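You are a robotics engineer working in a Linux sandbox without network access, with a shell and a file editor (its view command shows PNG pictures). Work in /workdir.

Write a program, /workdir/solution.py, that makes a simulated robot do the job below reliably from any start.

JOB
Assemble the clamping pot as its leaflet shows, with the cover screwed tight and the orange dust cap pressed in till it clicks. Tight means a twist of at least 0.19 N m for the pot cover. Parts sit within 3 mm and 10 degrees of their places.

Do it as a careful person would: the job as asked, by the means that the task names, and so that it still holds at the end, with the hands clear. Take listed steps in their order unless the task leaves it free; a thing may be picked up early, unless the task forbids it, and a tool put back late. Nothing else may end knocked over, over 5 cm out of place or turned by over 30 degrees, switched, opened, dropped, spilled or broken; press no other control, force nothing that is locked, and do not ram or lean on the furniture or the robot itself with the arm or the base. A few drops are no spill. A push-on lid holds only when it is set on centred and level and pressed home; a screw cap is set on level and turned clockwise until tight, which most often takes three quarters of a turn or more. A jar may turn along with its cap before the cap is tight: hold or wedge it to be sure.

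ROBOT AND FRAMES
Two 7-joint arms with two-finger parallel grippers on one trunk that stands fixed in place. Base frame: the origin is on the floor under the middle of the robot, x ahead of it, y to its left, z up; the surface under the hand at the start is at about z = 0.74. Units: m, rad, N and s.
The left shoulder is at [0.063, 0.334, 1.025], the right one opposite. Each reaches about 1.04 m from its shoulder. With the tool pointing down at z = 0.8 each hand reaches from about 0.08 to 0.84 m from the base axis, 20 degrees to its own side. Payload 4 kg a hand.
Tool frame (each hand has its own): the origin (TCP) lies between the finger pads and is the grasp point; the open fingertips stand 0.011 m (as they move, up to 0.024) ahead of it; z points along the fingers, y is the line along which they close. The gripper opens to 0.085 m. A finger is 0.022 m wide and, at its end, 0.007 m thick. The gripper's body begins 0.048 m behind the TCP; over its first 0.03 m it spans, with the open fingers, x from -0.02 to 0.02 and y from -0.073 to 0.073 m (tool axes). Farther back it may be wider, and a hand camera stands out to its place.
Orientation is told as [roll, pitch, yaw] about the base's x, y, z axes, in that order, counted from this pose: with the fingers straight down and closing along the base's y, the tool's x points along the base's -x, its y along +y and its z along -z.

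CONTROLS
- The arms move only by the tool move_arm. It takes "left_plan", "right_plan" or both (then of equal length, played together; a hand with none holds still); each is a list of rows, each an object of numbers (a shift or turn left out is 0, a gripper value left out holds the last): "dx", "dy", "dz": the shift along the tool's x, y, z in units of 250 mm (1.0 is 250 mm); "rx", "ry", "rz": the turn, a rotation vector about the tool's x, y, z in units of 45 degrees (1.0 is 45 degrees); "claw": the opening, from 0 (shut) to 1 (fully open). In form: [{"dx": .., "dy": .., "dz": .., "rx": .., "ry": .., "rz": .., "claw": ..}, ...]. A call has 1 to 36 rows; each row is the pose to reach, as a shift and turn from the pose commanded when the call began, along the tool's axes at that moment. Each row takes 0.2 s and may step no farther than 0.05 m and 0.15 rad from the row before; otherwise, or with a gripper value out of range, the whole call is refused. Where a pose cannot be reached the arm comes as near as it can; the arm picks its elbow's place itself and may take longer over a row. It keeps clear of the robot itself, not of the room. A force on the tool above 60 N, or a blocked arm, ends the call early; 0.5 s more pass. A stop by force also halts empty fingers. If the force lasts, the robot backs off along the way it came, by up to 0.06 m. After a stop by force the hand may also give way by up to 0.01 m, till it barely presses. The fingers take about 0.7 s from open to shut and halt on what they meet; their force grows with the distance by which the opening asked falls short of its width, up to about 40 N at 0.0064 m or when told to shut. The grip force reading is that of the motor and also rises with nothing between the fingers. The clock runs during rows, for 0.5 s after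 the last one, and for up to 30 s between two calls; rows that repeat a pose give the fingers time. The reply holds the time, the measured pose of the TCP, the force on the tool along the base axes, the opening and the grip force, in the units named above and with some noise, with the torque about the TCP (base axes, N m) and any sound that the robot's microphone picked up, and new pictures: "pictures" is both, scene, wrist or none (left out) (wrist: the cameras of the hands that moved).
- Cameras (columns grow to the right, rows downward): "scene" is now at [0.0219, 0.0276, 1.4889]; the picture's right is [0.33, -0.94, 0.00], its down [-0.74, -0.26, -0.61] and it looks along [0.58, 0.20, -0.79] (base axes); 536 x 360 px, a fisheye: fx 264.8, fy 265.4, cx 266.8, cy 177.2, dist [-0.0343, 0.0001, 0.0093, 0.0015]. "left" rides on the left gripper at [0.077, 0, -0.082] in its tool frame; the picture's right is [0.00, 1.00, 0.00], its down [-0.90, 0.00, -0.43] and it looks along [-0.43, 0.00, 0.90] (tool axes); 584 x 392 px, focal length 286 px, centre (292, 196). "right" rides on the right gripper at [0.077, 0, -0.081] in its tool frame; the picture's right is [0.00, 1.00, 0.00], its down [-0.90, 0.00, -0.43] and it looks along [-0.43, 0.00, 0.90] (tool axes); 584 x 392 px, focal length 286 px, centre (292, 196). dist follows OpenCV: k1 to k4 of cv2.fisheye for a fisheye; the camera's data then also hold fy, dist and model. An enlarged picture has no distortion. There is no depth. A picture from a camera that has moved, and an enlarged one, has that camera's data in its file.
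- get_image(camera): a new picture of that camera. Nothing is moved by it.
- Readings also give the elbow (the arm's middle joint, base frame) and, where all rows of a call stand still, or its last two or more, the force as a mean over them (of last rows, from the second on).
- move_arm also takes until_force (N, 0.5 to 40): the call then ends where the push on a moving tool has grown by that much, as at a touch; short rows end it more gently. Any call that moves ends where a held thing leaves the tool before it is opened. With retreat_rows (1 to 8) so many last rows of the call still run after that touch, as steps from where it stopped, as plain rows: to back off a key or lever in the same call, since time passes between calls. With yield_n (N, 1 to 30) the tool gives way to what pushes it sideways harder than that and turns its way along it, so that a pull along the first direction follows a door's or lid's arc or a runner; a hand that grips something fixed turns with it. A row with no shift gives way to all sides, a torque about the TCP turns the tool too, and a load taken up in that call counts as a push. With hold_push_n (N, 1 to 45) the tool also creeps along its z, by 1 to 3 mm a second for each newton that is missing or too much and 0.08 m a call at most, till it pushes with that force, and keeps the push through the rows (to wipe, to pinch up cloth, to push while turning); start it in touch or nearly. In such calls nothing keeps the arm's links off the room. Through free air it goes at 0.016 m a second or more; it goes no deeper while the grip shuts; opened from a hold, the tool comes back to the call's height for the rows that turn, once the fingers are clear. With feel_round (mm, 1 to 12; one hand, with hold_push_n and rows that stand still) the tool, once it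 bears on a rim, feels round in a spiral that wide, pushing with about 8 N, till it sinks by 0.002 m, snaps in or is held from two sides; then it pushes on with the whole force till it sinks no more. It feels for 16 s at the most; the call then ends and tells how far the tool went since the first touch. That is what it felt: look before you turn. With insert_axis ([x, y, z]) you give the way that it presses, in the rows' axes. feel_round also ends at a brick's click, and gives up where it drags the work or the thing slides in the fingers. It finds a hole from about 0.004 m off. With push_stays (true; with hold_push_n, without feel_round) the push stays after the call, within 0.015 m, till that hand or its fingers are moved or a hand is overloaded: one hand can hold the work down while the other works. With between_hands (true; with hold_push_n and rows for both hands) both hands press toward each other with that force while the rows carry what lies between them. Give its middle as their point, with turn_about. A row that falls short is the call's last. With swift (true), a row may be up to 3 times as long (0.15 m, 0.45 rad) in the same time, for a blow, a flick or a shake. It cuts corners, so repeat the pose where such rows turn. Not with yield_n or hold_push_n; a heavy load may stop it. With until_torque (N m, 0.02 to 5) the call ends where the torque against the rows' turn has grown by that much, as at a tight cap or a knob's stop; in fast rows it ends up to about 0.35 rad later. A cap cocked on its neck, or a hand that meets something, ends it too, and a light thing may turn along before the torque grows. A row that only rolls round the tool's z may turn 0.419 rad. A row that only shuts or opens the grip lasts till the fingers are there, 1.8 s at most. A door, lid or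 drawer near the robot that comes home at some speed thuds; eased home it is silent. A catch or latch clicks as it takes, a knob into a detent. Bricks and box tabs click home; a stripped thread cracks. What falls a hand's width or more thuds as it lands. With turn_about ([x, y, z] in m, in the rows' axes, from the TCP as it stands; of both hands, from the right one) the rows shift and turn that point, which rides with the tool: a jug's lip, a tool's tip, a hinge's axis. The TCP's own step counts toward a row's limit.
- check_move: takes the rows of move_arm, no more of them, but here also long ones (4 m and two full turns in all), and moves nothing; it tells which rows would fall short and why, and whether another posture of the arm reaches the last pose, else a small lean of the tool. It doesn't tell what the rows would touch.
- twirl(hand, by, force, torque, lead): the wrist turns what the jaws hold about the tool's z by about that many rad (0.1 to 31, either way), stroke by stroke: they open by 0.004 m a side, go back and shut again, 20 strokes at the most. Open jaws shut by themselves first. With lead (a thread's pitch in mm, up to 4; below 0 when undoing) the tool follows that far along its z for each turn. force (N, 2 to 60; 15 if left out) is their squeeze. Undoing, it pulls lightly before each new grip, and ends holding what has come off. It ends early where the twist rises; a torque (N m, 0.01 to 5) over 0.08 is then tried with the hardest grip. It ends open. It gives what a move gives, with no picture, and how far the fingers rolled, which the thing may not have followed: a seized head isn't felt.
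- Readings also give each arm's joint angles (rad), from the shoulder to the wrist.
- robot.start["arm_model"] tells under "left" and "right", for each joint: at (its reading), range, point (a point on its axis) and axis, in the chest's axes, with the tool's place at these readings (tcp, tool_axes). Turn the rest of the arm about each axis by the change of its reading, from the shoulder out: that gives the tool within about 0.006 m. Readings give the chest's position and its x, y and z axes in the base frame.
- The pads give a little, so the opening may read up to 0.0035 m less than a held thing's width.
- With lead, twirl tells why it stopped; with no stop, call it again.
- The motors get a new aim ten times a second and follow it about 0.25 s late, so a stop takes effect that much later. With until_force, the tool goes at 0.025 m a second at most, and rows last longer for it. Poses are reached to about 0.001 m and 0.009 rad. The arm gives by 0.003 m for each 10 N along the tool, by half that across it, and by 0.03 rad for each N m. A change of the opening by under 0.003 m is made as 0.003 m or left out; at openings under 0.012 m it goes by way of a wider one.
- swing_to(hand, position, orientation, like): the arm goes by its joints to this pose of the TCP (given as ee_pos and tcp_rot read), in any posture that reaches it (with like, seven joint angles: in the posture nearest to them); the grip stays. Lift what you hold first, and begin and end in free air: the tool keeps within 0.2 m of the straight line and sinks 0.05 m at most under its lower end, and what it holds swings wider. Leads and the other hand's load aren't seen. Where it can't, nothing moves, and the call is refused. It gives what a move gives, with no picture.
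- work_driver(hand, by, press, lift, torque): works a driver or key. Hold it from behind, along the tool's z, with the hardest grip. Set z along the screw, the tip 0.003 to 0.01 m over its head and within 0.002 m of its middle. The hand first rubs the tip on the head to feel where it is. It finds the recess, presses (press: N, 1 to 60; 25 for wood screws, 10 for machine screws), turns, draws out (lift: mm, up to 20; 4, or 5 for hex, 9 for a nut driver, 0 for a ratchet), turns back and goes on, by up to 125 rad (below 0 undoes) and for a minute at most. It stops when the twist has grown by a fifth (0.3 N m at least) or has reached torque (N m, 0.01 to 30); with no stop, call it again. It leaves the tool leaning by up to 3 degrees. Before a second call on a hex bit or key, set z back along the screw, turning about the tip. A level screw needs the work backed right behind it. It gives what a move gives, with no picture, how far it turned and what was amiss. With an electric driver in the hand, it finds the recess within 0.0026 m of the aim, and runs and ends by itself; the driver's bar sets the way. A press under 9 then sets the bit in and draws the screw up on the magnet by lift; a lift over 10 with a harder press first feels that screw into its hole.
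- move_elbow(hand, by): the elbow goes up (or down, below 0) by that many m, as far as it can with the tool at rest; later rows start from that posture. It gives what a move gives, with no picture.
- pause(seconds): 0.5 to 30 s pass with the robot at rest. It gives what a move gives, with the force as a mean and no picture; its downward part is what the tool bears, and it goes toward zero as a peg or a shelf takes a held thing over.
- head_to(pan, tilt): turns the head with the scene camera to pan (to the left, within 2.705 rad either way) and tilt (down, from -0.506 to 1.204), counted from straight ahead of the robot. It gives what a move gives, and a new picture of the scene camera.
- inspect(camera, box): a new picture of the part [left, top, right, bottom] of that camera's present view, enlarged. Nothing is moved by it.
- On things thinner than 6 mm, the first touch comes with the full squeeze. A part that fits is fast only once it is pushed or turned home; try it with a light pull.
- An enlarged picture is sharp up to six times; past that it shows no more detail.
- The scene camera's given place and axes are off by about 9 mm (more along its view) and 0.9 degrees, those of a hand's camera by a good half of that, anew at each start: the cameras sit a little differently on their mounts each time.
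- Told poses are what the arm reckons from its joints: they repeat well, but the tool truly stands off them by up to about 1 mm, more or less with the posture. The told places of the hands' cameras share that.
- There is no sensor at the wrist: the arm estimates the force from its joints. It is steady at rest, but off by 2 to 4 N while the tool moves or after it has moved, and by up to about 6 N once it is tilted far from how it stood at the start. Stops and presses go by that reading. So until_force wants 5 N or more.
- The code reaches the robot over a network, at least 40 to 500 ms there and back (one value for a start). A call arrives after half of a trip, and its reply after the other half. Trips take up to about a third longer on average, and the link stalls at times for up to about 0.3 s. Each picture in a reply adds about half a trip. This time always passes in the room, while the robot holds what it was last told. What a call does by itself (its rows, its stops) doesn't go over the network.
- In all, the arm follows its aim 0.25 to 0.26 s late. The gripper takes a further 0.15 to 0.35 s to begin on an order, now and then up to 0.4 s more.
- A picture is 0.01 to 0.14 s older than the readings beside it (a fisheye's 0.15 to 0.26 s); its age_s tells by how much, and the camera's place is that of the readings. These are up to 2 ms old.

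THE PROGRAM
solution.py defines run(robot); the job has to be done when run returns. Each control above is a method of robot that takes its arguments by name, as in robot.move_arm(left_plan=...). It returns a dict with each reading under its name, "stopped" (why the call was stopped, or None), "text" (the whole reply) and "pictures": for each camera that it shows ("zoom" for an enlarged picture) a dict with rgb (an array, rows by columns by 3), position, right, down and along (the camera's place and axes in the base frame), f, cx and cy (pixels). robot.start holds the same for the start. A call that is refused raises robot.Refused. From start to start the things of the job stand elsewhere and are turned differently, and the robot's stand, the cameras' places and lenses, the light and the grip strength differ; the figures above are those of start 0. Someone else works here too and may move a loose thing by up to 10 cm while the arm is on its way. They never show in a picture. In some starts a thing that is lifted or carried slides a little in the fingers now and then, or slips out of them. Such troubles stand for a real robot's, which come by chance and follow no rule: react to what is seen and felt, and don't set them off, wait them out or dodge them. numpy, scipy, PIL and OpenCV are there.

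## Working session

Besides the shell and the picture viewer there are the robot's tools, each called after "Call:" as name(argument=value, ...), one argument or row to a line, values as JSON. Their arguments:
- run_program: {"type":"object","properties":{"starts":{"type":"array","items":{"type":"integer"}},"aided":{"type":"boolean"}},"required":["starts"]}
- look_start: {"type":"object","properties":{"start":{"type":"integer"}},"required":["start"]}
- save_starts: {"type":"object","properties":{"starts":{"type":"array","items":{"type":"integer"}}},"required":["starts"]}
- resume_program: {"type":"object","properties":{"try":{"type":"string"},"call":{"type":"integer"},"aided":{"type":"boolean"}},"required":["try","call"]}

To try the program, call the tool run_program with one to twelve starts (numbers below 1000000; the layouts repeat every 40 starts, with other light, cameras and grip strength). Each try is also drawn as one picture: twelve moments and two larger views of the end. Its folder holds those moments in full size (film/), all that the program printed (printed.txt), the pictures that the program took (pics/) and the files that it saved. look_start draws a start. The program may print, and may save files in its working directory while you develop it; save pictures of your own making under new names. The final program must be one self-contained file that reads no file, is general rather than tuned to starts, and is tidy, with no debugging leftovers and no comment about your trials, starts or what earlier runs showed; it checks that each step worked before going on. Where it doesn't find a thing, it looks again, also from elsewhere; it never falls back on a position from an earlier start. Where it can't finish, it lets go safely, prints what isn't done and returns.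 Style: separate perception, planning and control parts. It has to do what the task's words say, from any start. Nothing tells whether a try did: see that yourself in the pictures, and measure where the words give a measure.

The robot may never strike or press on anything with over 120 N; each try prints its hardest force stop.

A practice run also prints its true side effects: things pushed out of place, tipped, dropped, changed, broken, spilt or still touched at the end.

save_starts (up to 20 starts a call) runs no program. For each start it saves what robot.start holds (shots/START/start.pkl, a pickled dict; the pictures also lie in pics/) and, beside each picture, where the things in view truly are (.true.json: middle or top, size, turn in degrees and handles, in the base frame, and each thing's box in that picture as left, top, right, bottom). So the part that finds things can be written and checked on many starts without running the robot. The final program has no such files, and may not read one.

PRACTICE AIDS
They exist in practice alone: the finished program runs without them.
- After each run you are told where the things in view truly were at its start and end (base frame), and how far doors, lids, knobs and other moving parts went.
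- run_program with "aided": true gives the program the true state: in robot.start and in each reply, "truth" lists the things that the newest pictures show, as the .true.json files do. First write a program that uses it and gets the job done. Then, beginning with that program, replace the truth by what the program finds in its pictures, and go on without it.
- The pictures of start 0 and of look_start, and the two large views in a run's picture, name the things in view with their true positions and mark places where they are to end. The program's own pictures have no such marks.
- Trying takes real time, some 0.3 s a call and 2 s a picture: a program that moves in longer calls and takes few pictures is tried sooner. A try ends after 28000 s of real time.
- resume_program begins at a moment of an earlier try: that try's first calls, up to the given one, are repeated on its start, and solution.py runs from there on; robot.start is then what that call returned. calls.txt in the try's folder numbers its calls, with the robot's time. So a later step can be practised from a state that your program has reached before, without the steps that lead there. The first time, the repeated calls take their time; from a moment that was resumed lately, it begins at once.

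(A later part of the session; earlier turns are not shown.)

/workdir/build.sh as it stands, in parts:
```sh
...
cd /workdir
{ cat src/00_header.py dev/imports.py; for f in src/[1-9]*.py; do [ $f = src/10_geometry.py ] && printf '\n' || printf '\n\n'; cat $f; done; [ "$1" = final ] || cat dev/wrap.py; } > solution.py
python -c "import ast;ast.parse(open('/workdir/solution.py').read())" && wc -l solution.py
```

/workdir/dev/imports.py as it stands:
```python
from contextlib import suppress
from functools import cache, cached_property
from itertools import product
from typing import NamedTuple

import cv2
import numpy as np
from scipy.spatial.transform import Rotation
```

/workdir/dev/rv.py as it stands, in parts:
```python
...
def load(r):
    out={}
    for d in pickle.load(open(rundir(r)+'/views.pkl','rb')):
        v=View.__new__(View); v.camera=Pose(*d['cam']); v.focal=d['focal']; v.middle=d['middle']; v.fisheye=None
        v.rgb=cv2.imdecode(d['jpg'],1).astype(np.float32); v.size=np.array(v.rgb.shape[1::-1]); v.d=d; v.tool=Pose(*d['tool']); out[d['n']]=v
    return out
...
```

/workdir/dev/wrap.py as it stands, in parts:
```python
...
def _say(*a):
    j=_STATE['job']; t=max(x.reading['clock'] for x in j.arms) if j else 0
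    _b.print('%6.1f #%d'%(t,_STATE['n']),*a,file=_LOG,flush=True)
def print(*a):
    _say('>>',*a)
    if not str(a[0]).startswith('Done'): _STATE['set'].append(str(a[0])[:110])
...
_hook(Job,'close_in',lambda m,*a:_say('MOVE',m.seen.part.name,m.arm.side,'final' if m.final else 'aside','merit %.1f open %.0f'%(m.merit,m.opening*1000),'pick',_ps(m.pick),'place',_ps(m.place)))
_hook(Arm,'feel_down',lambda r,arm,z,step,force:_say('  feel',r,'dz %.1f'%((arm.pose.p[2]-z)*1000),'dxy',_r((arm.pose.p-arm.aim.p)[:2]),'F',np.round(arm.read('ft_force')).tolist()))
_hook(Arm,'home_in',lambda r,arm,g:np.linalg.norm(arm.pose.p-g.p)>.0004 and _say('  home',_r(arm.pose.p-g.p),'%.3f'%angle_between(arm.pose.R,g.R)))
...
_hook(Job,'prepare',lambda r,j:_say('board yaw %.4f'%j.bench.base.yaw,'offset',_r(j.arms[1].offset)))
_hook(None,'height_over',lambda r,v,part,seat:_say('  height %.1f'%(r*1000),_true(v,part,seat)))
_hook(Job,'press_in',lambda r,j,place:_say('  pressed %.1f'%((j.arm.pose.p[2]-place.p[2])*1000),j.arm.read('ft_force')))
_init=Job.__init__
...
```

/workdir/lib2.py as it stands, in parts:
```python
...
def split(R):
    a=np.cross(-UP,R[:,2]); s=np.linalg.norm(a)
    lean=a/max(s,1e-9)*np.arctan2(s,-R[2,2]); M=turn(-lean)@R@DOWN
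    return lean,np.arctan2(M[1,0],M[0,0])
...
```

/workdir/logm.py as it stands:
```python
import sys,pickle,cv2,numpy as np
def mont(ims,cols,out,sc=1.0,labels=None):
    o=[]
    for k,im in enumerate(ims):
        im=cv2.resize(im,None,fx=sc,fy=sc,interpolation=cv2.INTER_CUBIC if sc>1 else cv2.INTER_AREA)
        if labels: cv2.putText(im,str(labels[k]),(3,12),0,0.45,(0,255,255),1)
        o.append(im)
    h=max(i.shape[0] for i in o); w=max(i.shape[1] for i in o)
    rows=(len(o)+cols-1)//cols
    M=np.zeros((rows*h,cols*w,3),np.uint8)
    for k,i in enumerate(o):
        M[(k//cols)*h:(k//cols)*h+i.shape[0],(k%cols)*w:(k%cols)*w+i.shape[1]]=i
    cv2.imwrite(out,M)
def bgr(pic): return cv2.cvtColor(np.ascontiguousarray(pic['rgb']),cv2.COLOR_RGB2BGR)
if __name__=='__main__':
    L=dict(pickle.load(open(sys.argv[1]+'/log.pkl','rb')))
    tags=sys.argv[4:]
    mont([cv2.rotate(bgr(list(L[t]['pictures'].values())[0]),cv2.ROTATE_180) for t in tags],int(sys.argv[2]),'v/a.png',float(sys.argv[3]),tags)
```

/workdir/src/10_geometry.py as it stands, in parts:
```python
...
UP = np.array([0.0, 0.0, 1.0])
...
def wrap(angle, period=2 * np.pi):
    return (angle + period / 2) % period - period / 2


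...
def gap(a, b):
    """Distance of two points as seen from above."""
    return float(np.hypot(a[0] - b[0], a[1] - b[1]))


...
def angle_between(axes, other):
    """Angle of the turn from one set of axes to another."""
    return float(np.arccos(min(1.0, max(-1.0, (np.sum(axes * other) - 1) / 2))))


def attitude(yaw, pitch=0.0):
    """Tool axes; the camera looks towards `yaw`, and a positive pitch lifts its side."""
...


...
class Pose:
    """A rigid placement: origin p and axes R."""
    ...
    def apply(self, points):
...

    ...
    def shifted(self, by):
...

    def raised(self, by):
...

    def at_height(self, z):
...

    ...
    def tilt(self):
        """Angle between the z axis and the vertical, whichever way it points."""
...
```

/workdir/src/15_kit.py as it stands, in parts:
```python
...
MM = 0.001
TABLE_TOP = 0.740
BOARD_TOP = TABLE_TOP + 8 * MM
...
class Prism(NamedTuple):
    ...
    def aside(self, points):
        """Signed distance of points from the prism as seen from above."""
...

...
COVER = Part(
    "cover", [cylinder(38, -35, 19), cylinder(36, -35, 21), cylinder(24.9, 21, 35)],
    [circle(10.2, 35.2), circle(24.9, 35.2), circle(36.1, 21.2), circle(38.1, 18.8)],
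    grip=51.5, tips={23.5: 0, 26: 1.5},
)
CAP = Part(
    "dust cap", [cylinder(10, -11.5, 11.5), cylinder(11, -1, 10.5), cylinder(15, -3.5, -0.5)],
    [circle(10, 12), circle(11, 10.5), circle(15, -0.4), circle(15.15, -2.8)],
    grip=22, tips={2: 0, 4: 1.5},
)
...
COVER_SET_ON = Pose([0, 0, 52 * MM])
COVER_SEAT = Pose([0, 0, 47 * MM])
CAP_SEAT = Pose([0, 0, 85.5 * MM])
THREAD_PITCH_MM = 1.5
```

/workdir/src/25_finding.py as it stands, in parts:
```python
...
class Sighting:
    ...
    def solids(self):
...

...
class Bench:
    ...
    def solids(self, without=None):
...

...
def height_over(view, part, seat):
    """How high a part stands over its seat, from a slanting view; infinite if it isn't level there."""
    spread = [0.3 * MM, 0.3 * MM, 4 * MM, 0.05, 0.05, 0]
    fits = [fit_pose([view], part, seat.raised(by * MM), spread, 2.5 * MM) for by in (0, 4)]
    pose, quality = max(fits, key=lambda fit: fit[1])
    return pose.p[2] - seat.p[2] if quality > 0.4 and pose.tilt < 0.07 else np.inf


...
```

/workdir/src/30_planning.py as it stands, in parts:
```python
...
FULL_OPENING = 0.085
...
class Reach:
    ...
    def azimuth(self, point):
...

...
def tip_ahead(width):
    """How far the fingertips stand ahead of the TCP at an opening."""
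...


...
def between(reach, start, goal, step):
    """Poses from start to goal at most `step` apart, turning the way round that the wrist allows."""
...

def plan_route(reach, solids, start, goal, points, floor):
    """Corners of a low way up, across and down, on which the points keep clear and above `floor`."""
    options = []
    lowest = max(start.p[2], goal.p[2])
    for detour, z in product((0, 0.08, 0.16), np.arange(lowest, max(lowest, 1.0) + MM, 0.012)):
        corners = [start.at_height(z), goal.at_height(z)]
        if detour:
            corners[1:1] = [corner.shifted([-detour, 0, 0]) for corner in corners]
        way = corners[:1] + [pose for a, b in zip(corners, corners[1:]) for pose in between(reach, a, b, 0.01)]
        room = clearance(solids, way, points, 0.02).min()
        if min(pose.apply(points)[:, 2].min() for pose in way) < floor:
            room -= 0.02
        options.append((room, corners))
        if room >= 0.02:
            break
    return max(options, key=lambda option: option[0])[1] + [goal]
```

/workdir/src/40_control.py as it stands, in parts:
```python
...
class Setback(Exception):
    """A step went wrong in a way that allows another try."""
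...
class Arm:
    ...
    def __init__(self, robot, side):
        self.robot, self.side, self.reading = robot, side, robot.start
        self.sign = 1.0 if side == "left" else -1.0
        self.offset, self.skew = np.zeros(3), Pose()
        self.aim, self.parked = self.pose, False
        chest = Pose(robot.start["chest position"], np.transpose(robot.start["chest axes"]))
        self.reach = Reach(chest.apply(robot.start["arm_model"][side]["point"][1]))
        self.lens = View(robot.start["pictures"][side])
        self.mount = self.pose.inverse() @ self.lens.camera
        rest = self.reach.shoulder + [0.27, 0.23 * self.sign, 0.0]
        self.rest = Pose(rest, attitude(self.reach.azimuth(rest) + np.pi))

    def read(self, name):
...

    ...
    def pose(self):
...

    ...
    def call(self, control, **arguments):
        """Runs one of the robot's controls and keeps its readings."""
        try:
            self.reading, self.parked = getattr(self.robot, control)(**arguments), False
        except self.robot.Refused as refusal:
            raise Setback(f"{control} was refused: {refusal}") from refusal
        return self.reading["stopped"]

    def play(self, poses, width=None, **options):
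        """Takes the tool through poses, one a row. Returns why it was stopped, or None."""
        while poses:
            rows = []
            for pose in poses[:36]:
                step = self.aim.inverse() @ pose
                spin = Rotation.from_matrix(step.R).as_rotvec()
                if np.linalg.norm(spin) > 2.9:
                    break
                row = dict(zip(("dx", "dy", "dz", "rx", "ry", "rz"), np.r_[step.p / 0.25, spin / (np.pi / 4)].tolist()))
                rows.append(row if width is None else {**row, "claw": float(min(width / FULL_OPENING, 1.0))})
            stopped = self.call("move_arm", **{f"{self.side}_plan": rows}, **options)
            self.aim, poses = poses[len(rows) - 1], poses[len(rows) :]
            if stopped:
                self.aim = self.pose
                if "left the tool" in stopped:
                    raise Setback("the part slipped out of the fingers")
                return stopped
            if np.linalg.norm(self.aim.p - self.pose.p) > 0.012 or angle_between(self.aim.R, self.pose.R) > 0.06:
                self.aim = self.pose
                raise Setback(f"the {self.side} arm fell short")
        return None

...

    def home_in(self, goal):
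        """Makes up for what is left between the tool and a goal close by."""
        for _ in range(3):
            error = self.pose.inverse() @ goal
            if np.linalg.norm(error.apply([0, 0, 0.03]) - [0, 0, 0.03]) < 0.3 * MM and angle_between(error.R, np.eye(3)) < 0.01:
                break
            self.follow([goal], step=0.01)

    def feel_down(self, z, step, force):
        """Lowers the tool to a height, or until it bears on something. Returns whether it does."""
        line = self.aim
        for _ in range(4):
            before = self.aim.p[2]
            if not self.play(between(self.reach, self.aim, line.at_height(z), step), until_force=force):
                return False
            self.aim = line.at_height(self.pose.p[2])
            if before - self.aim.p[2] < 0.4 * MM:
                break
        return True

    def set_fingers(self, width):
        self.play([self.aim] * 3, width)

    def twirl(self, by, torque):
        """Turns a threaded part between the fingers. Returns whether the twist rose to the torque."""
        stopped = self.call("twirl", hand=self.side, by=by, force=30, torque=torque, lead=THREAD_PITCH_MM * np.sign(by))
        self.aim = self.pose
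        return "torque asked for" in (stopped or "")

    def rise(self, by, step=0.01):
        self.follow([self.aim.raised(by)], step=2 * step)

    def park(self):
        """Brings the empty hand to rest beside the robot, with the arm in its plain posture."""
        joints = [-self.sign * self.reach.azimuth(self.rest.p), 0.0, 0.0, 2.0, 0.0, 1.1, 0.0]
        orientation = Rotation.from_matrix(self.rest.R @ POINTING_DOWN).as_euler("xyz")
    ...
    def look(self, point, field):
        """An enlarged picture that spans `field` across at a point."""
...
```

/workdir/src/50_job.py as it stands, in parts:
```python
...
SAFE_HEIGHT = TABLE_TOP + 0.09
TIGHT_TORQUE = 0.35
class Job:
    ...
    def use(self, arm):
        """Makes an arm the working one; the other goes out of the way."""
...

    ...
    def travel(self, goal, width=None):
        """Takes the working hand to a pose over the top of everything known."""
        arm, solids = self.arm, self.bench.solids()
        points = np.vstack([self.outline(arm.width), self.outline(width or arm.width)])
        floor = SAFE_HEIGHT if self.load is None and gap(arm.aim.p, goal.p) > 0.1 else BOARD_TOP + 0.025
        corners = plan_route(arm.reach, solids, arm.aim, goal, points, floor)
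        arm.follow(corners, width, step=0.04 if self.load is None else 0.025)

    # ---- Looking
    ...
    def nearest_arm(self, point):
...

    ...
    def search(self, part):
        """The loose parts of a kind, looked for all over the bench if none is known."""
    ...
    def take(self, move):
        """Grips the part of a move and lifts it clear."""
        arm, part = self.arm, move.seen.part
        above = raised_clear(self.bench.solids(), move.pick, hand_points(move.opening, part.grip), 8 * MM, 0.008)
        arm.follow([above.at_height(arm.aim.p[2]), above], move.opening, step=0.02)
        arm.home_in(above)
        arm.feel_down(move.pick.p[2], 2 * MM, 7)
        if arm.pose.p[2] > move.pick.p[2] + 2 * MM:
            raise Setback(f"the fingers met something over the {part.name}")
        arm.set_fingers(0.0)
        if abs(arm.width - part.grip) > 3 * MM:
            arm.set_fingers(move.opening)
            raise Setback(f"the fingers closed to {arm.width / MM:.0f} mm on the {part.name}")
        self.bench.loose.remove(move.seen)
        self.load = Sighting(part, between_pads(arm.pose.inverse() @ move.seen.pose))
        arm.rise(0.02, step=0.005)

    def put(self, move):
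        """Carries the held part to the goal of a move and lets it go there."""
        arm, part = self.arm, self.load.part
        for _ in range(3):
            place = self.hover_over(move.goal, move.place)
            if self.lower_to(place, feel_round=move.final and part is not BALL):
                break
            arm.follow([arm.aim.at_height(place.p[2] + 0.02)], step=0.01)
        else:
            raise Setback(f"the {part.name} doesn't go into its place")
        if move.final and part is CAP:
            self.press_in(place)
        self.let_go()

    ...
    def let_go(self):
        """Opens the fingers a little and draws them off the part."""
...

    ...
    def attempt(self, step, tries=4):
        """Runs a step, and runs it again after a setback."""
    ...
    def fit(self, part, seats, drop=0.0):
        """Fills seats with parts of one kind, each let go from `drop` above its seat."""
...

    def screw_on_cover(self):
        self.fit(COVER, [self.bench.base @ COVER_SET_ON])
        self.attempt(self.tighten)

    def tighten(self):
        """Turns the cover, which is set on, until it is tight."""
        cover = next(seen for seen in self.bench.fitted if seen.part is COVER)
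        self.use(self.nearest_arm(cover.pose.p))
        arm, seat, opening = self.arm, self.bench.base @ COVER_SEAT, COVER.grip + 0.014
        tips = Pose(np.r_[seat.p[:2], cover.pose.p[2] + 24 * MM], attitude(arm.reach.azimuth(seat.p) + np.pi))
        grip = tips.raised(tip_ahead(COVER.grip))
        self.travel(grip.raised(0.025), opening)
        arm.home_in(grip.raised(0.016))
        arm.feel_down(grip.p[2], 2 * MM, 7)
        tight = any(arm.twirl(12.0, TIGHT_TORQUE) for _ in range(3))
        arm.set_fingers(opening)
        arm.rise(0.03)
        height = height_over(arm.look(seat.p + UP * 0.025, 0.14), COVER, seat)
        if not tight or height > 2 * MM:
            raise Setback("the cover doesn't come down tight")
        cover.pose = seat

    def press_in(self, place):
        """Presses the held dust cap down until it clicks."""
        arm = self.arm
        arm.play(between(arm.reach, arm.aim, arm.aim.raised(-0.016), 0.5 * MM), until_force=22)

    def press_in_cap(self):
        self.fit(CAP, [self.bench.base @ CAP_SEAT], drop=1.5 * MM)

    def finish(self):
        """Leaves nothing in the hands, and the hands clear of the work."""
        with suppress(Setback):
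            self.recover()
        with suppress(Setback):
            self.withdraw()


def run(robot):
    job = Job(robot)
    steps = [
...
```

```bash
cd /workdir && for s in 0 3 6; do echo == $s; sed '/Done: screw/,$d' runs/014_start$s/log.txt | grep -v "home\|>> Setb" | grep -B4 -A4 "   ! " | cut -c1-220; done; grep -h inhand runs/014_*/log.txt | sed 's/.*inhand//' | awk '{print}' | python -c "
import sys,re
for l in sys.stdin:
    t=eval(re.search(r'TRUEd(\[.*\])',l).group(1)) if 'TRUEd' in l else None
    d=eval(re.search(r'd (\[.*?\])',l).group(1)); tilt=int(re.search(r'tilt(\d+)',l).group(1)) if t else 0
    if not t or max(map(abs,t))>1.3 or max(map(abs,d))>1.3 or tilt>3: print(l.strip())
"
```

```text
== 0
 253.1 #113   see spr[-15.4,-15.2,23.8] q1.0 spr[-14.7,15,24] q0.9 spr[15.1,15,23.9] q0.8
 253.1 #113   empty 1
 257.1 #115   see spr[-149.1,241.1,10.8] q1.0 bal[-103.2,257.9,6] q0.8
 261.2 #117   measure spring [-149.1, 241.1, 11.0] t0 y1 d [-0.0, 0.0, 0.2] q0.00 ERR[1.9, 62.1, 0.0] tilt0
 261.2 #117    ! the spring doesn't look as it did from above q [0.13, 0.6, -0.03, 1.82, 0.02, 0.72, -0.0] at [501.0, 261.0, 825.0]
 266.1 #120   see spr[-151.4,179.3,10.8] q1.0 bal[-102.9,258,6] q0.8
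 268.9 #122   see spr[-151.2,179.2,10.8] q1.0
 273.0 #124   measure spring [-151.2, 179.0, 11.0] t0 y1 d [-0.0, -0.2, 0.2] q1.00 ERR[-0.2, -0.0, 0.0] tilt0
 273.0 #124 MOVE spring left final merit -0.5 open 22 pick [-151.2, 179.0, 38.0] t0 y-20 place [15.0, -15.0, 51.0] t0 y-50
== 3
  53.0 #17   see dus[-38.1,-251.2,10.6] q0.7
  57.0 #19   see spr[81.6,78,11] q0.5 spr[-42,85.1,11] q0.5 bal[-124.2,105.4,6] q0.7 bal[82.8,112,6] q0.7
  63.3 #21 park right [-0.68, 0.14, 0.06, 1.78, -0.01, 1.22, 0.04]
  88.4 #31 cal 5 [1.8, -1.3, 4.2] [-1.2, -12.6, 6.5] [601.5, -129.4, 748.0] t0 y-0 yaw -0.0087 q0.94
  91.2 #32    ! the left arm fell short q [0.69, 1.17, -0.1, 0.05, 0.09, 1.86, -1.89] at [597.0, -120.0, 990.0]
  96.7 #34   see pis[-71.6,274.8,10.1] q1.0 spr[-43.1,85.1,11] q0.7 bal[-16.2,311.3,6] q0.7 bal[-124.4,106.3,6] q0.8
 100.6 #36   see cag[112,338,4]t13 q0.9 spr[80,78,11] q0.7 spr[16,349,3] q1.0 spr[-43,87,11] q0.6 spr[95,204,11] q1.0 bal[82,112,6] q0.7 bal[-17,312,6] q0.8
 100.6 #36 board yaw 0.0003 offset [1.2, 0.1, 0.0]
 100.6 #36 >> Done: find the base on its board.
--
 382.3 #166 MOVE cage left final merit -1.1 open 73 pick [109.8, 340.2, 20.4] t8 y30 place [-2.0, 2.1, 67.8] t9 y-47
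 392.1 #171   feel False dz -0.1 dxy [-0.1, 0.1] F [0.0, -0.0, -0.0]
 393.7 #172   fingers 0.0 -> 58.0
 396.0 #174     move_arm stopped in row 13 (left hand): the held thing left the tool; the commanded pose is now the measured one [] 
 399.2 #174    ! the part slipped out of the fingers q [0.35, 0.95, -0.11, 1.03, 0.0, 1.06, -0.28] at [655.0, 47.0, 836.0]
 405.1 #177   see cag[73.4,214.4,12.6]t17 q0.9 bal[82.8,112.2,6] q0.6 bal[-16.9,312.3,6] q0.8
 410.0 #179   see cag[72.9,214.1,14]t17 q1.0
 414.4 #181   measure cage [72.8, 214.1, 14.8] t18 y50 d [-0.1, -0.0, 0.8] q0.93 ERR[-0.2, 0.1, 0.8] tilt18
 414.4 #181 MOVE cage left final merit -1.7 open 73 pick [72.3, 215.1, 31.4] t3 y-10 place [-3.0, 4.9, 67.1] t17 y-58
== 6
   7.7 #1 park right [-0.52, 0.15, 0.22, 1.77, -0.04, 1.23, 0.05]
  16.6 #2 park left [-0.55, 0.14, 0.2, 1.78, -0.03, 1.23, 0.05]
  43.0 #13 cal 5 [0.9, 1.5, -6.5] [-3.7, 0.4, -6.8] [650.5, 20.6, 748.0] t0 y0 yaw 0.0049 q0.95
  45.7 #14    ! the right arm fell short q [0.54, 1.19, -0.37, 0.02, 0.36, 1.93, 1.9] at [646.0, 24.0, 985.0]
  46.6 #15    ! the right arm fell short q [0.54, 1.18, -0.36, 0.02, 0.36, 1.93, 1.9] at [645.0, 24.0, 992.0]
  53.5 #17   see dus[-36.4,-275.9,12] q0.7
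  57.2 #19   see cov[-195.9,-127.6,30.5]t8 q0.7 dus[-36.1,-274.9,11] q0.7
  61.1 #21   see pis[-136.5,157.7,12.4] q0.8 spr[30.1,98.4,11] q0.5 spr[-30.6,85.5,11] q0.5 bal[-86.6,86.4,6] q0.5
  68.5 #23 park right [-0.54, 0.15, 0.21, 1.77, -0.03, 1.23, 0.04]
--
 298.1 #135   empty 0
 298.1 #135 >> Done: put the four springs into the base.
 302.2 #137   see pis[-136.9,160.3,8.8] q1.0 bal[-147.2,232.5,6] q0.8
 306.0 #139   measure piston [-137.0, 160.4, 8.5] t0 y-0 d [-0.1, 0.2, -0.3] q0.10 ERR[-48.0, 15.4, 0.5] tilt0
 306.0 #139    ! the piston doesn't look as it did from above q [0.27, 0.68, -0.07, 1.72, 0.06, 0.74, -0.02] at [514.0, 182.0, 810.0]
 311.1 #142   see bal[-147.1,232.3,6] q0.8
 315.4 #144   see pis[-89.3,145.1,10.5] q1.0 bal[-86,85.6,6] q0.7 bal[-147.4,231.8,6] q0.7
 315.4 #144    ! the piston is no longer where it was q [0.37, 0.18, -0.07, 1.85, 0.15, 0.89, -0.52] at [459.0, 182.0, 1000.0]
 319.9 #146   see pis[-88.6,145.1,8.6] q1.0 bal[-85.6,86.2,6] q0.9
 323.8 #148   measure piston [-88.7, 144.9, 8.5] t0 y-0 d [-0.1, -0.2, -0.1] q0.96 ERR[0.3, -0.1, 0.5] tilt0
 323.8 #148 MOVE piston left final merit -0.2 open 71 pick [-88.7, 144.9, 22.4] t0 y-20 place [-0.0, -0.0, 57.4] t0 y-20
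 332.7 #153   feel False dz -0.3 dxy [0.3, -0.2] F [1.0, -0.0, -1.0]
--
 494.1 #233 MOVE ball left final merit -3.1 open 22 pick [131.5, 299.0, 21.5] t9 y-0 place [-10.8, -17.6, 84.5] t9 y-10
 503.4 #238   feel False dz -0.8 dxy [-0.9, 0.2] F [1.0, -0.0, -2.0]
 505.1 #239   fingers 0.0 -> 12.2
 507.4 #241     move_arm stopped in row 14 (left hand): the held thing left the tool; the commanded pose is now the measured one ['heard: thud'] thud
 510.9 #241    ! the part slipped out of the fingers q [0.27, 0.93, 0.09, 1.02, -0.06, 1.05, -0.11] at [721.0, 184.0, 854.0]
 516.5 #244   see bal[100,187.5,6] q0.7
 521.1 #246   see bal[100.1,187.5,6] q0.9
 526.0 #248   measure ball [100.3, 187.4, 6.0] t0 y1 d [0.2, -0.1, -0.0] q0.89 ERR[0.3, 0.4, -0.0] tilt108
 526.0 #248 MOVE ball left final merit -2.0 open 22 pick [100.3, 187.4, 27.5] t0 y-10 place [-10.2, -17.7, 82.5] t0 y-10
d [0.1, 0.3, 2.0] rot 2.7 q0.37 ERR[1.6, 1.3, -2.1] tilt1 TRUEd[1.8, 1.3, -0.1]
d [0.5, 0.5, 0.0] rot 0.0 q0.74 ERR[1.3, 0.8, -2.2] tilt3 TRUEd[1.7, 1.4, -2.1]
d [0.3, 0.9, -0.0] rot 0.0 q0.92 ERR[0.2, 0.7, -0.2] tilt0 TRUEd[0.6, 1.6, -0.2]
d [-0.5, 0.2, -0.0] rot 0.0 q0.55 ERR[0.1, 0.5, 0.3] tilt67 TRUEd[-0.5, 0.6, 0.3]
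d [-0.3, 0.2, -0.0] rot 0.0 q0.47 ERR[0.7, 0.4, -0.3] tilt6 TRUEd[-0.6, 1.0, -0.3]
d [-0.3, -0.2, -0.0] rot 0.0 q0.48 ERR[-0.6, -0.2, -0.0] tilt6 TRUEd[0.4, -0.1, 0.1]
d [-0.5, -0.0, -0.0] rot 0.0 q0.62 ERR[0.4, -0.4, -0.9] tilt5 TRUEd[-0.5, -0.6, -0.9]
d [-0.3, -0.2, -0.0] rot 0.0 q0.50 ERR[-0.2, -0.2, -0.4] tilt4 TRUEd[-0.1, -0.3, -0.4]
d [0.0, 0.4, 0.0] rot 0.0 q0.39 ERR[-0.4, 0.9, -0.1] tilt10 TRUEd[0.7, 1.1, -0.0]
d [-0.7, 0.1, -0.0] rot 0.0 q0.45 ERR[-0.1, 0.8, -0.7] tilt17 TRUEd[-1.1, 0.8, -0.7]
d [0.0, 0.2, 0.0] rot 0.0 q0.50 ERR[-1.2, 0.4, -0.3] tilt7 TRUEd[1.2, 0.7, -0.3]
d [-0.4, 0.1, -0.0] rot 0.0 q0.50 ERR[-0.5, 0.2, -0.8] tilt17 TRUEd[-0.2, 0.6, -0.8]
d [-0.6, -0.9, -0.0] rot 0.0 q0.83 ERR[-0.3, -0.4, -0.1] tilt1 TRUEd[-0.6, -1.4, -0.1]
d [-0.7, -1.1, -0.0] rot 0.0 q0.98 ERR[-0.7, 0.6, 0.4] tilt0 TRUEd[0.1, -1.4, 0.6]
d [-0.2, -0.4, -0.0] rot 0.0 q0.66 ERR[-0.2, -0.5, -0.6] tilt6 TRUEd[0.0, -0.8, -0.6]
d [-0.3, -0.1, -0.0] rot 0.0 q0.55 ERR[0.3, -1.0, -0.3] tilt8 TRUEd[0.1, -1.0, -0.3]
d [-0.1, -0.1, -0.0] rot 0.0 q0.58 ERR[0.2, -0.3, -0.5] tilt4 TRUEd[0.0, -0.4, -0.5]
d [0.1, 0.2, 3.9] rot 3.3 q0.24 ERR[47.6, -106.1, -71.1] tilt0 TRUEd[-47.1, -106.5, -66.4]
d [-0.1, 0.9, -1.3] rot 1.8 q0.74 ERR[1.0, 1.0, 1.0] tilt3 TRUEd[-1.5, 1.0, -0.3]
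d [-0.1, 0.9, -1.4] rot 1.5 q0.74 ERR[0.5, 0.8, 1.2] tilt2 TRUEd[-1.0, 1.0, -0.2]
d [-0.2, -0.2, -0.0] rot 0.0 q0.48 ERR[-0.6, 0.7, 0.3] tilt54 TRUEd[0.6, -0.4, 0.3]
d [-0.1, 0.2, 0.0] rot 0.0 q0.48 ERR[-0.5, 0.6, -0.5] tilt52 TRUEd[0.7, 0.5, -0.5]
d [0.1, 0.0, 1.5] rot 2.0 q0.74 ERR[-0.5, -0.5, -2.1] tilt3 TRUEd[0.8, -0.1, -0.6]
d [0.0, -0.3, 0.0] rot 0.0 q0.69 ERR[-0.0, -0.7, -1.2] tilt4 TRUEd[0.5, -0.8, -1.2]
d [-0.2, -1.0, 0.0] rot 0.0 q0.96 ERR[-0.2, -0.4, -0.2] tilt0 TRUEd[-0.1, -1.5, -0.2]
d [-0.4, -0.4, -0.0] rot 0.0 q0.58 ERR[-0.2, -0.5, 0.1] tilt7 TRUEd[-0.4, -0.9, 0.1]
d [-0.2, -0.4, -0.0] rot 0.0 q0.55 ERR[-0.3, -0.8, -0.9] tilt113 TRUEd[-0.0, -1.2, -0.9]
```

```bash
cd /workdir && grep -v "fingers\|home" runs/014_start3/log.txt | sed -n '/Done: put the piston/,/Done: put the three/p' | cut -c1-200; grep -B3 -A6 "ERR\[47.6" runs/014_*/log.txt | cut -c1-230; grep -h "feel True\|since" runs/014_*/log.txt | cut -c1-200 | awk '{ if ($6>5.4 || $3!="feel") print }'; python dev/rv.py 3 0.8 14_3 164 166 177 179 181 14_6 139 142 233 248
```

```text
 364.3 #160 >> Done: put the piston on the post.
 371.6 #162 park right [-0.67, 0.14, 0.06, 1.77, -0.01, 1.23, 0.03]
 377.8 #164   see cag[110.5,338.2,4.4]t13 q1.0
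 382.3 #166   measure cage [110.5, 338.3, 4.0] t13 y78 d [0.0, 0.1, -0.3] q0.99 ERR[-0.5, 0.3, 0.0] tilt14
 382.3 #166 MOVE cage left final merit -1.1 open 73 pick [109.8, 340.2, 20.4] t8 y30 place [-2.0, 2.1, 67.8] t9 y-47
 392.1 #171   feel False dz -0.1 dxy [-0.1, 0.1] F [0.0, -0.0, -0.0]
 396.0 #174     move_arm stopped in row 13 (left hand): the held thing left the tool; the commanded pose is now the measured one [] 
 405.1 #177   see cag[73.4,214.4,12.6]t17 q0.9 bal[82.8,112.2,6] q0.6 bal[-16.9,312.3,6] q0.8
 410.0 #179   see cag[72.9,214.1,14]t17 q1.0
 414.4 #181   measure cage [72.8, 214.1, 14.8] t18 y50 d [-0.1, -0.0, 0.8] q0.93 ERR[-0.2, 0.1, 0.8] tilt18
 414.4 #181 MOVE cage left final merit -1.7 open 73 pick [72.3, 215.1, 31.4] t3 y-10 place [-3.0, 4.9, 67.1] t17 y-58
 424.5 #186   feel False dz 0.1 dxy [0.2, -0.2] F [-1.0, -2.0, -4.0]
 432.7 #190   inhand d [-0.7, -1.1, -0.0] rot 0.0 q0.98 ERR[-0.7, 0.6, 0.4] tilt0 TRUEd[0.1, -1.4, 0.6]
 439.4 #194   feel False dz 3.3 dxy [0.2, -0.3] F [1.0, 0.0, 3.0]
 447.9 #198   see cag[0.7,-0.4,51.5] q1.0
 447.9 #198   empty 0
 447.9 #198 >> Done: put the cage on the piston.
 456.8 #200 park left [-0.48, 0.14, 0.28, 1.78, -0.04, 1.22, 0.07]
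 463.7 #202   see bal[83,112,6] q0.9
 468.2 #204   measure ball [83.0, 112.2, 6.0] t0 y-1 d [-0.1, 0.2, 0.0] q0.92 ERR[-0.0, 0.2, 0.0] tilt0
 468.2 #204 MOVE ball right final merit -1.7 open 22 pick [83.0, 112.2, 27.5] t0 y10 place [20.8, -0.4, 82.5] t0 y10
 473.0 #206   feel False dz -0.2 dxy [-0.2, 0.0] F [1.0, 0.0, 1.0]
 480.9 #210   inhand d [-0.2, -0.4, -0.0] rot 0.0 q0.66 ERR[-0.2, -0.5, -0.6] tilt6 TRUEd[0.0, -0.8, -0.6]
 487.7 #214   feel False dz -0.2 dxy [0.3, 0.4] F [2.0, 0.0, 1.0]
 494.9 #218   see bal[21.5,0.7,56] q0.7
 494.9 #218   empty 2
 498.6 #220   see bal[-123.1,106.1,6] q0.8
 502.8 #222   measure ball [-122.9, 106.1, 6.0] t0 y1 d [0.1, 0.1, -0.0] q0.95 ERR[0.1, 0.1, -0.0] tilt0
 502.8 #222 MOVE ball right final merit -1.0 open 22 pick [-122.9, 106.1, 27.5] t0 y40 place [-9.4, 17.1, 82.5] t0 y40
 507.6 #224   feel False dz -0.7 dxy [0.3, 0.9] F [1.0, -1.0, 1.0]
 515.6 #228   inhand d [-0.3, -0.1, -0.0] rot 0.0 q0.55 ERR[0.3, -1.0, -0.3] tilt8 TRUEd[0.1, -1.0, -0.3]
 522.4 #232   feel False dz -0.3 dxy [-0.1, -0.1] F [2.0, 1.0, -1.0]
 530.0 #236   see bal[-10.1,17.6,56] q0.8 bal[21.4,0.9,56] q0.8
 530.0 #236   empty 1
 535.0 #238   see bal[-17.9,310.9,6] q0.9
 539.5 #240   measure ball [-18.0, 311.1, 6.0] t0 y1 d [-0.2, 0.3, 0.0] q0.78 ERR[-0.0, 0.1, 0.0] tilt0
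 539.5 #240 MOVE ball right final merit -2.7 open 22 pick [-20.8, 308.8, 29.1] t9 y40 place [-11.8, -20.6, 84.1] t9 y50
 548.8 #245   feel False dz -0.3 dxy [-0.1, -1.3] F [3.0, 2.0, 0.0]
 558.4 #249   inhand d [-0.1, -0.1, -0.0] rot 0.0 q0.58 ERR[0.2, -0.3, -0.5] tilt4 TRUEd[0.0, -0.4, -0.5]
 564.9 #253   feel False dz -0.3 dxy [0.5, 0.3] F [-0.0, -0.0, -0.0]
 572.5 #257   see bal[-9.7,-18.5,56] q0.8 bal[21.6,0.5,56] q0.7 bal[-10.3,17,56] q0.8
 572.5 #257   empty 0
 572.5 #257 >> Done: put the three balls into the cage.
runs/014_start3/log.txt- 841.4 #336   see 
runs/014_start3/log.txt- 847.1 #338   see bal[55.3,-127.8,6] q0.6
runs/014_start3/log.txt- 847.1 #338 >> Not done: press the dust cap in (no loose dust cap is to be found).
runs/014_start3/log.txt: 854.5 #340   inhand d [0.1, 0.2, 3.9] rot 3.3 q0.24 ERR[47.6, -106.1, -71.1] tilt0 TRUEd[-47.1, -106.5, -66.4]
runs/014_start3/log.txt- 861.2 #344   feel False dz 0.4 dxy [-0.1, 0.2] F [0.0, 0.0, 0.0]
runs/014_start3/log.txt- 863.5 #345   fingers 32.0 -> 32.1
runs/014_start3/log.txt- 873.0 #348 park right [-0.68, 0.14, 0.06, 1.78, -0.01, 1.22, 0.03]
runs/014_start3/log.txt- 873.0 #348 end cpu 21
```

View /workdir/v/a.png

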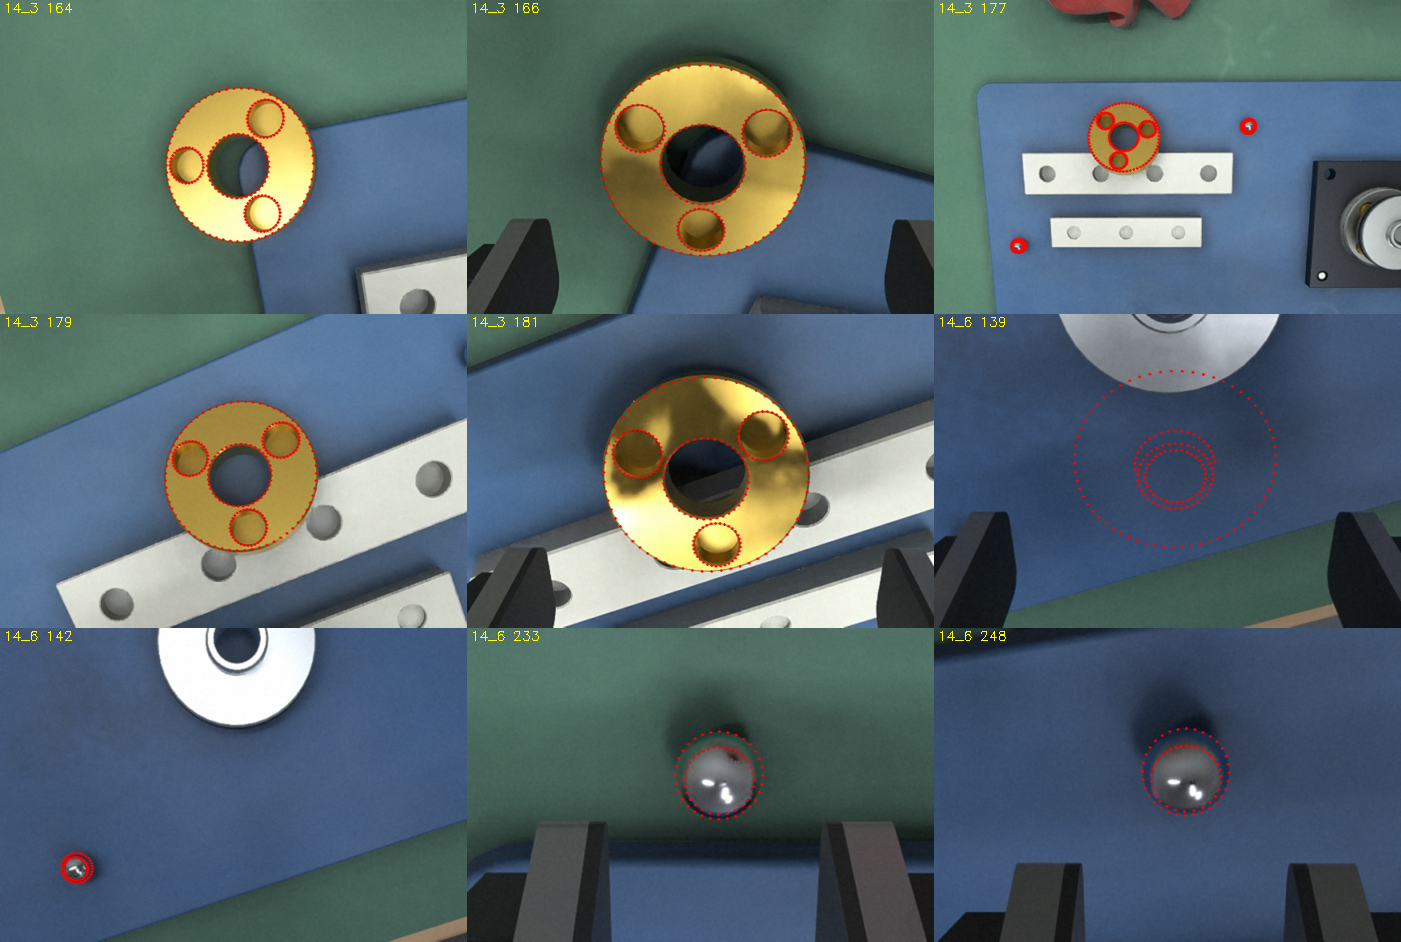

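```bash
cd /workdir && cat > dev/ed.py <<'E'
def sub(p,a,b):
    p='/workdir/'+p; s=open(p).read(); assert s.count(a)==1,(p,s.count(a),a); open(p,'w').write(s.replace(a,b))
def cut(p,a,z,b):
    """replace from the start of a up to (not including) z; z=None: to the end"""
    p='/workdir/'+p; s=open(p).read(); assert s.count(a)==1,(p,s.count(a),a); i=s.index(a); j=len(s) if z is None else s.index(z,i+1)
    open(p,'w').write(s[:i]+b+s[j:])
G,K,V,F,P,C,J,W='src/10_geometry.py','src/15_kit.py','src/20_vision.py','src/25_finding.py','src/30_planning.py','src/40_control.py','src/50_job.py','dev/wrap.py'
E
python - <<'E'
import sys; sys.path.insert(0,'dev')
from ed import *
cut(P,'def plan_route(',None,'''def least_heights(solids, tools, points, aside, above):
    """For each pose of the tool, the lowest height at which points that ride with it pass over all solids."""
    world = np.array([tool.apply(points) for tool in tools])
    ground = np.full(world.shape[:2], TABLE_TOP)
    for solid in solids:
        ground = np.maximum(ground, np.where(solid.aside(world) < aside, solid.high, 0))
    return np.array([tool.p[2] for tool in tools]) + (ground + above - world[..., 2]).max(1)


def plan_route(reach, solids, start, goal, points, step, above):
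    """Poses along a low way from start to goal, on which the points stay well above all solids.

    The way bends towards the robot where it would else have to climb.
    """
    options = []
    for bend in (0, 0.06, 0.12, 0.18):
        corners = [start, start.shifted([-bend, 0, 0]), goal.shifted([-bend, 0, 0]), goal] if bend else [start, goal]
        way = [start] + [pose for a, b in zip(corners, corners[1:]) for pose in between(reach, a, b, step)]
        needed = np.maximum(least_heights(solids, way, points, 0.01 + step / 2, above), min(start.p[2], goal.p[2]))
        climb = max(needed.max() - max(start.p[2], goal.p[2]) - 0.04, 0)
        needed[[0, -1]] = np.maximum(needed[[0, -1]], [start.p[2], goal.p[2]])
        rows = np.arange(len(way))
        heights = (needed - 0.7 * step * abs(rows - rows[:, None])).max(1)
        options.append((climb + bend / 10, [pose.at_height(z) for pose, z in zip(way, heights)]))
        if not climb:
            break
    way = min(options, key=lambda option: option[0])[1]
    return between(reach, start, way[0], step / 2) + way + between(reach, way[-1], goal, step / 2)
''')
cut(C,'            if np.linalg.norm(self.aim.p - self.pose.p) > 0.012','    def home_in','''            astray = np.linalg.norm(self.aim.p - self.pose.p) > 0.012 or angle_between(self.aim.R, self.pose.R) > 0.06
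            if astray and not options:
                self.aim = self.pose
                raise Setback(f"the {self.side} arm fell short")
        return None

    def follow(self, poses, width=None):
        """Goes through free air from pose to pose and comes to rest at the last."""
        stopped = self.play(poses + poses[-1:] * 2, width)
        if stopped:
            raise Setback(f"the {self.side} arm was {stopped}")
        self.aim = self.pose

    def go(self, goal, step=0.01, width=None):
        self.follow(between(self.reach, self.aim, goal, step), width)

''')
sub(C,"            self.follow([goal], step=0.01)\n","            self.go(goal)\n")
cut(C,'    def feel_down(','    def set_fingers','''    def feel_to(self, z, step, force):
        """Takes the tool straight down or up to a height, unless a force holds it. Returns whether one does."""
        line = self.aim
        for _ in range(4):
            before = self.aim.p[2]
            if not self.play(between(self.reach, self.aim, line.at_height(z), step), until_force=force):
                return False
            self.aim = line.at_height(self.pose.p[2])
            if abs(before - self.aim.p[2]) < 0.4 * MM:
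                break
        return True

''')
sub(C,'''    def set_fingers(self, width):
        self.play([self.aim] * 3, width)
''','''    def set_fingers(self, width):
        """Opens or shuts the fingers where they are, without pressing up or down."""
        self.play([self.aim.at_height(self.pose.p[2])] * 3, width)
''')
sub(C,'''        self.follow([self.aim.raised(by)], step=2 * step)''','''        self.go(self.aim.raised(by), step)''')
sub(C,'''            self.reading, self.parked = getattr(self.robot, control)(**arguments), False
        except self.robot.Refused as refusal:
            raise Setback(f"{control} was refused: {refusal}") from refusal
''','''            self.reading, self.parked = getattr(self.robot, control)(**arguments), False
        except self.robot.Refused as refusal:
            raise Setback(f"{control} was refused: {refusal}") from refusal
        self.heard += self.reading.get("heard", "")
''')
sub(C,"self.aim, self.parked = self.pose, False\n        chest","self.aim, self.parked, self.heard = self.pose, False, \"\"\n        chest")
cut(C,'    def twirl(','    def rise','''    def twirl(self, by, torque):
        """Turns a threaded part until the twist rises to a torque. Returns how far, or None if it doesn't rise."""
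        rolled, lead = 0.0, float(np.sign(by)) * THREAD_PITCH_MM
        while rolled < abs(by):
            stopped = self.call("twirl", hand=self.side, by=float(np.clip(by, -12, 12)), force=30, torque=torque, lead=lead)
            self.aim = self.pose
            rolled += max(abs(self.reading["fingers rolled"]), 2.0)
            if stopped:
                return rolled if "torque asked for" in stopped else None
        return None

''')
sub(J,'''        floor = SAFE_HEIGHT if self.load is None and gap(arm.aim.p, goal.p) > 0.1 else BOARD_TOP + 0.025
        corners = plan_route(arm.reach, solids, arm.aim, goal, points, floor)
        arm.follow(corners, width, step=0.04 if self.load is None else 0.025)
''','''        step, above = (0.025, 0.012) if self.load or gap(arm.aim.p, goal.p) < 0.1 else (0.038, 0.05)
        arm.follow(plan_route(arm.reach, solids, arm.aim, goal, points, step, above), width)
''')
sub(J,'''        arm.follow([above.at_height(arm.aim.p[2]), above], move.opening, step=0.02)
''','''        arm.go(above.at_height(arm.aim.p[2]), width=move.opening)
        arm.go(above)
''')
sub(J,'''        arm.rise(0.02, step=0.005)

''','''        self.lift(0.015)

    def lift(self, by):
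        """Lifts the load, but lets it go if it holds fast."""
        part = self.load.part
        if self.arm.feel_to(self.arm.aim.p[2] + by, 4 * MM, 12):
            self.let_go()
            raise Setback(f"the {part.name} holds fast")

''')
sub(J,'''            arm.follow([arm.aim.at_height(place.p[2] + 0.02)], step=0.01)
''','''            self.lift(0.012)
''')
sub(J,'''        if move.final and part is CAP:
            self.press_in(place)
''','')
sub(J,'''        arm, part = self.arm, self.load.part
        for _ in range(3):
            place = self.hover''','''        part = self.load.part
        for _ in range(3):
            place = self.hover''')
cut(J,'    def screw_on_cover(','    def finish','''    def screw_on_cover(self):
        self.fit(COVER, [self.bench.base @ COVER_SET_ON])
        self.attempt(self.tighten)

    def stand_over(self, tips, width):
        """Brings the upright hand's fingertips to a point on the pot's axis, from above."""
        self.use(self.nearest_arm(tips))
        tool = Pose(tips + UP * tip_ahead(width), attitude(self.arm.reach.azimuth(tips) + np.pi))
        self.travel(tool.raised(0.025), width + 0.014 * (width > 0))
        self.arm.home_in(tool.raised(0.016))
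        self.arm.feel_to(tool.p[2], 2 * MM, 7)

    def height_over(self, part, seat):
        """Draws the hand off a part and looks how high that stands over its seat."""
        self.arm.rise(0.03)
        self.arm.set_fingers(FULL_OPENING)
        return height_over(self.arm.look(seat.p + UP * 0.7 * part.half_height, 0.035 + 3 * part.radius), part, seat)

    def tighten(self):
        """Turns the cover, which is set on, until it is tight; a cocked one is turned back."""
        seat, tips = self.bench.base @ COVER_SEAT, self.bench.base.apply(COVER_SET_ON.p + UP * 24 * MM)
        self.stand_over(tips, COVER.grip)
        rolled = self.arm.twirl(36.0, TIGHT_TORQUE)
        self.arm.set_fingers(COVER.grip + 0.014)
        height = self.height_over(COVER, seat)
        if rolled is None:
            raise Setback("the cover doesn't get tight")
        if rolled < 4 * np.pi if height is None else height > 2.5 * MM:
            self.stand_over(tips, COVER.grip)
            self.arm.twirl(-rolled - 1.0, 2 * TIGHT_TORQUE)
            self.arm.set_fingers(COVER.grip + 0.014)
            raise Setback("the cover jams before it is down")
        next(seen for seen in self.bench.fitted if seen.part is COVER).pose = seat

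    def press_in_cap(self):
        for arm in self.arms:
            arm.heard = ""
        self.fit(CAP, [self.bench.base @ CAP_SET_IN])
        self.attempt(self.press)

    def press(self):
        """Presses the dust cap, which is set in, with the shut fingertips until it clicks."""
        seat = self.bench.base @ CAP_SEAT
        self.stand_over(seat.p + UP * (CAP.half_height + 3 * MM), 0.0)
        self.arm.play(between(self.arm.reach, self.arm.aim, self.arm.aim.raised(-0.022), 0.7 * MM), until_force=22)
        self.arm.go(self.arm.aim.at_height(self.arm.pose.p[2] + 3 * MM))
        height = self.height_over(CAP, seat)
        if not any("snap" in arm.heard for arm in self.arms) and (height is None or height > 0.6 * MM):
            raise Setback("the dust cap doesn't click in")

''')
s=open(J).read().replace('feel_down','feel_to'); open(J,'w').write(s)
sub(K,'CAP_SEAT =','CAP_SET_IN = Pose([0, 0, 87 * MM])\nCAP_SEAT =')
sub(F,'''from a slanting view; infinite if it isn't level there."""''','''from a slanting view; None if it isn't seen there."""''')
sub(F,"return pose.p[2] - seat.p[2] if quality > 0.4 and pose.tilt < 0.07 else np.inf","return pose.p[2] - seat.p[2] if quality > 0.4 else None")
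s=open(W).read().replace("'feel_down'","'feel_to'").replace("_say('  height %.1f'%(r*1000),","_say('  height',r and round(r*1000,1),")
s='\n'.join(l for l in s.split('\n') if "'press_in'" not in l); open(W,'w').write(s)
E
./build.sh
```

```text
1818 solution.py
```

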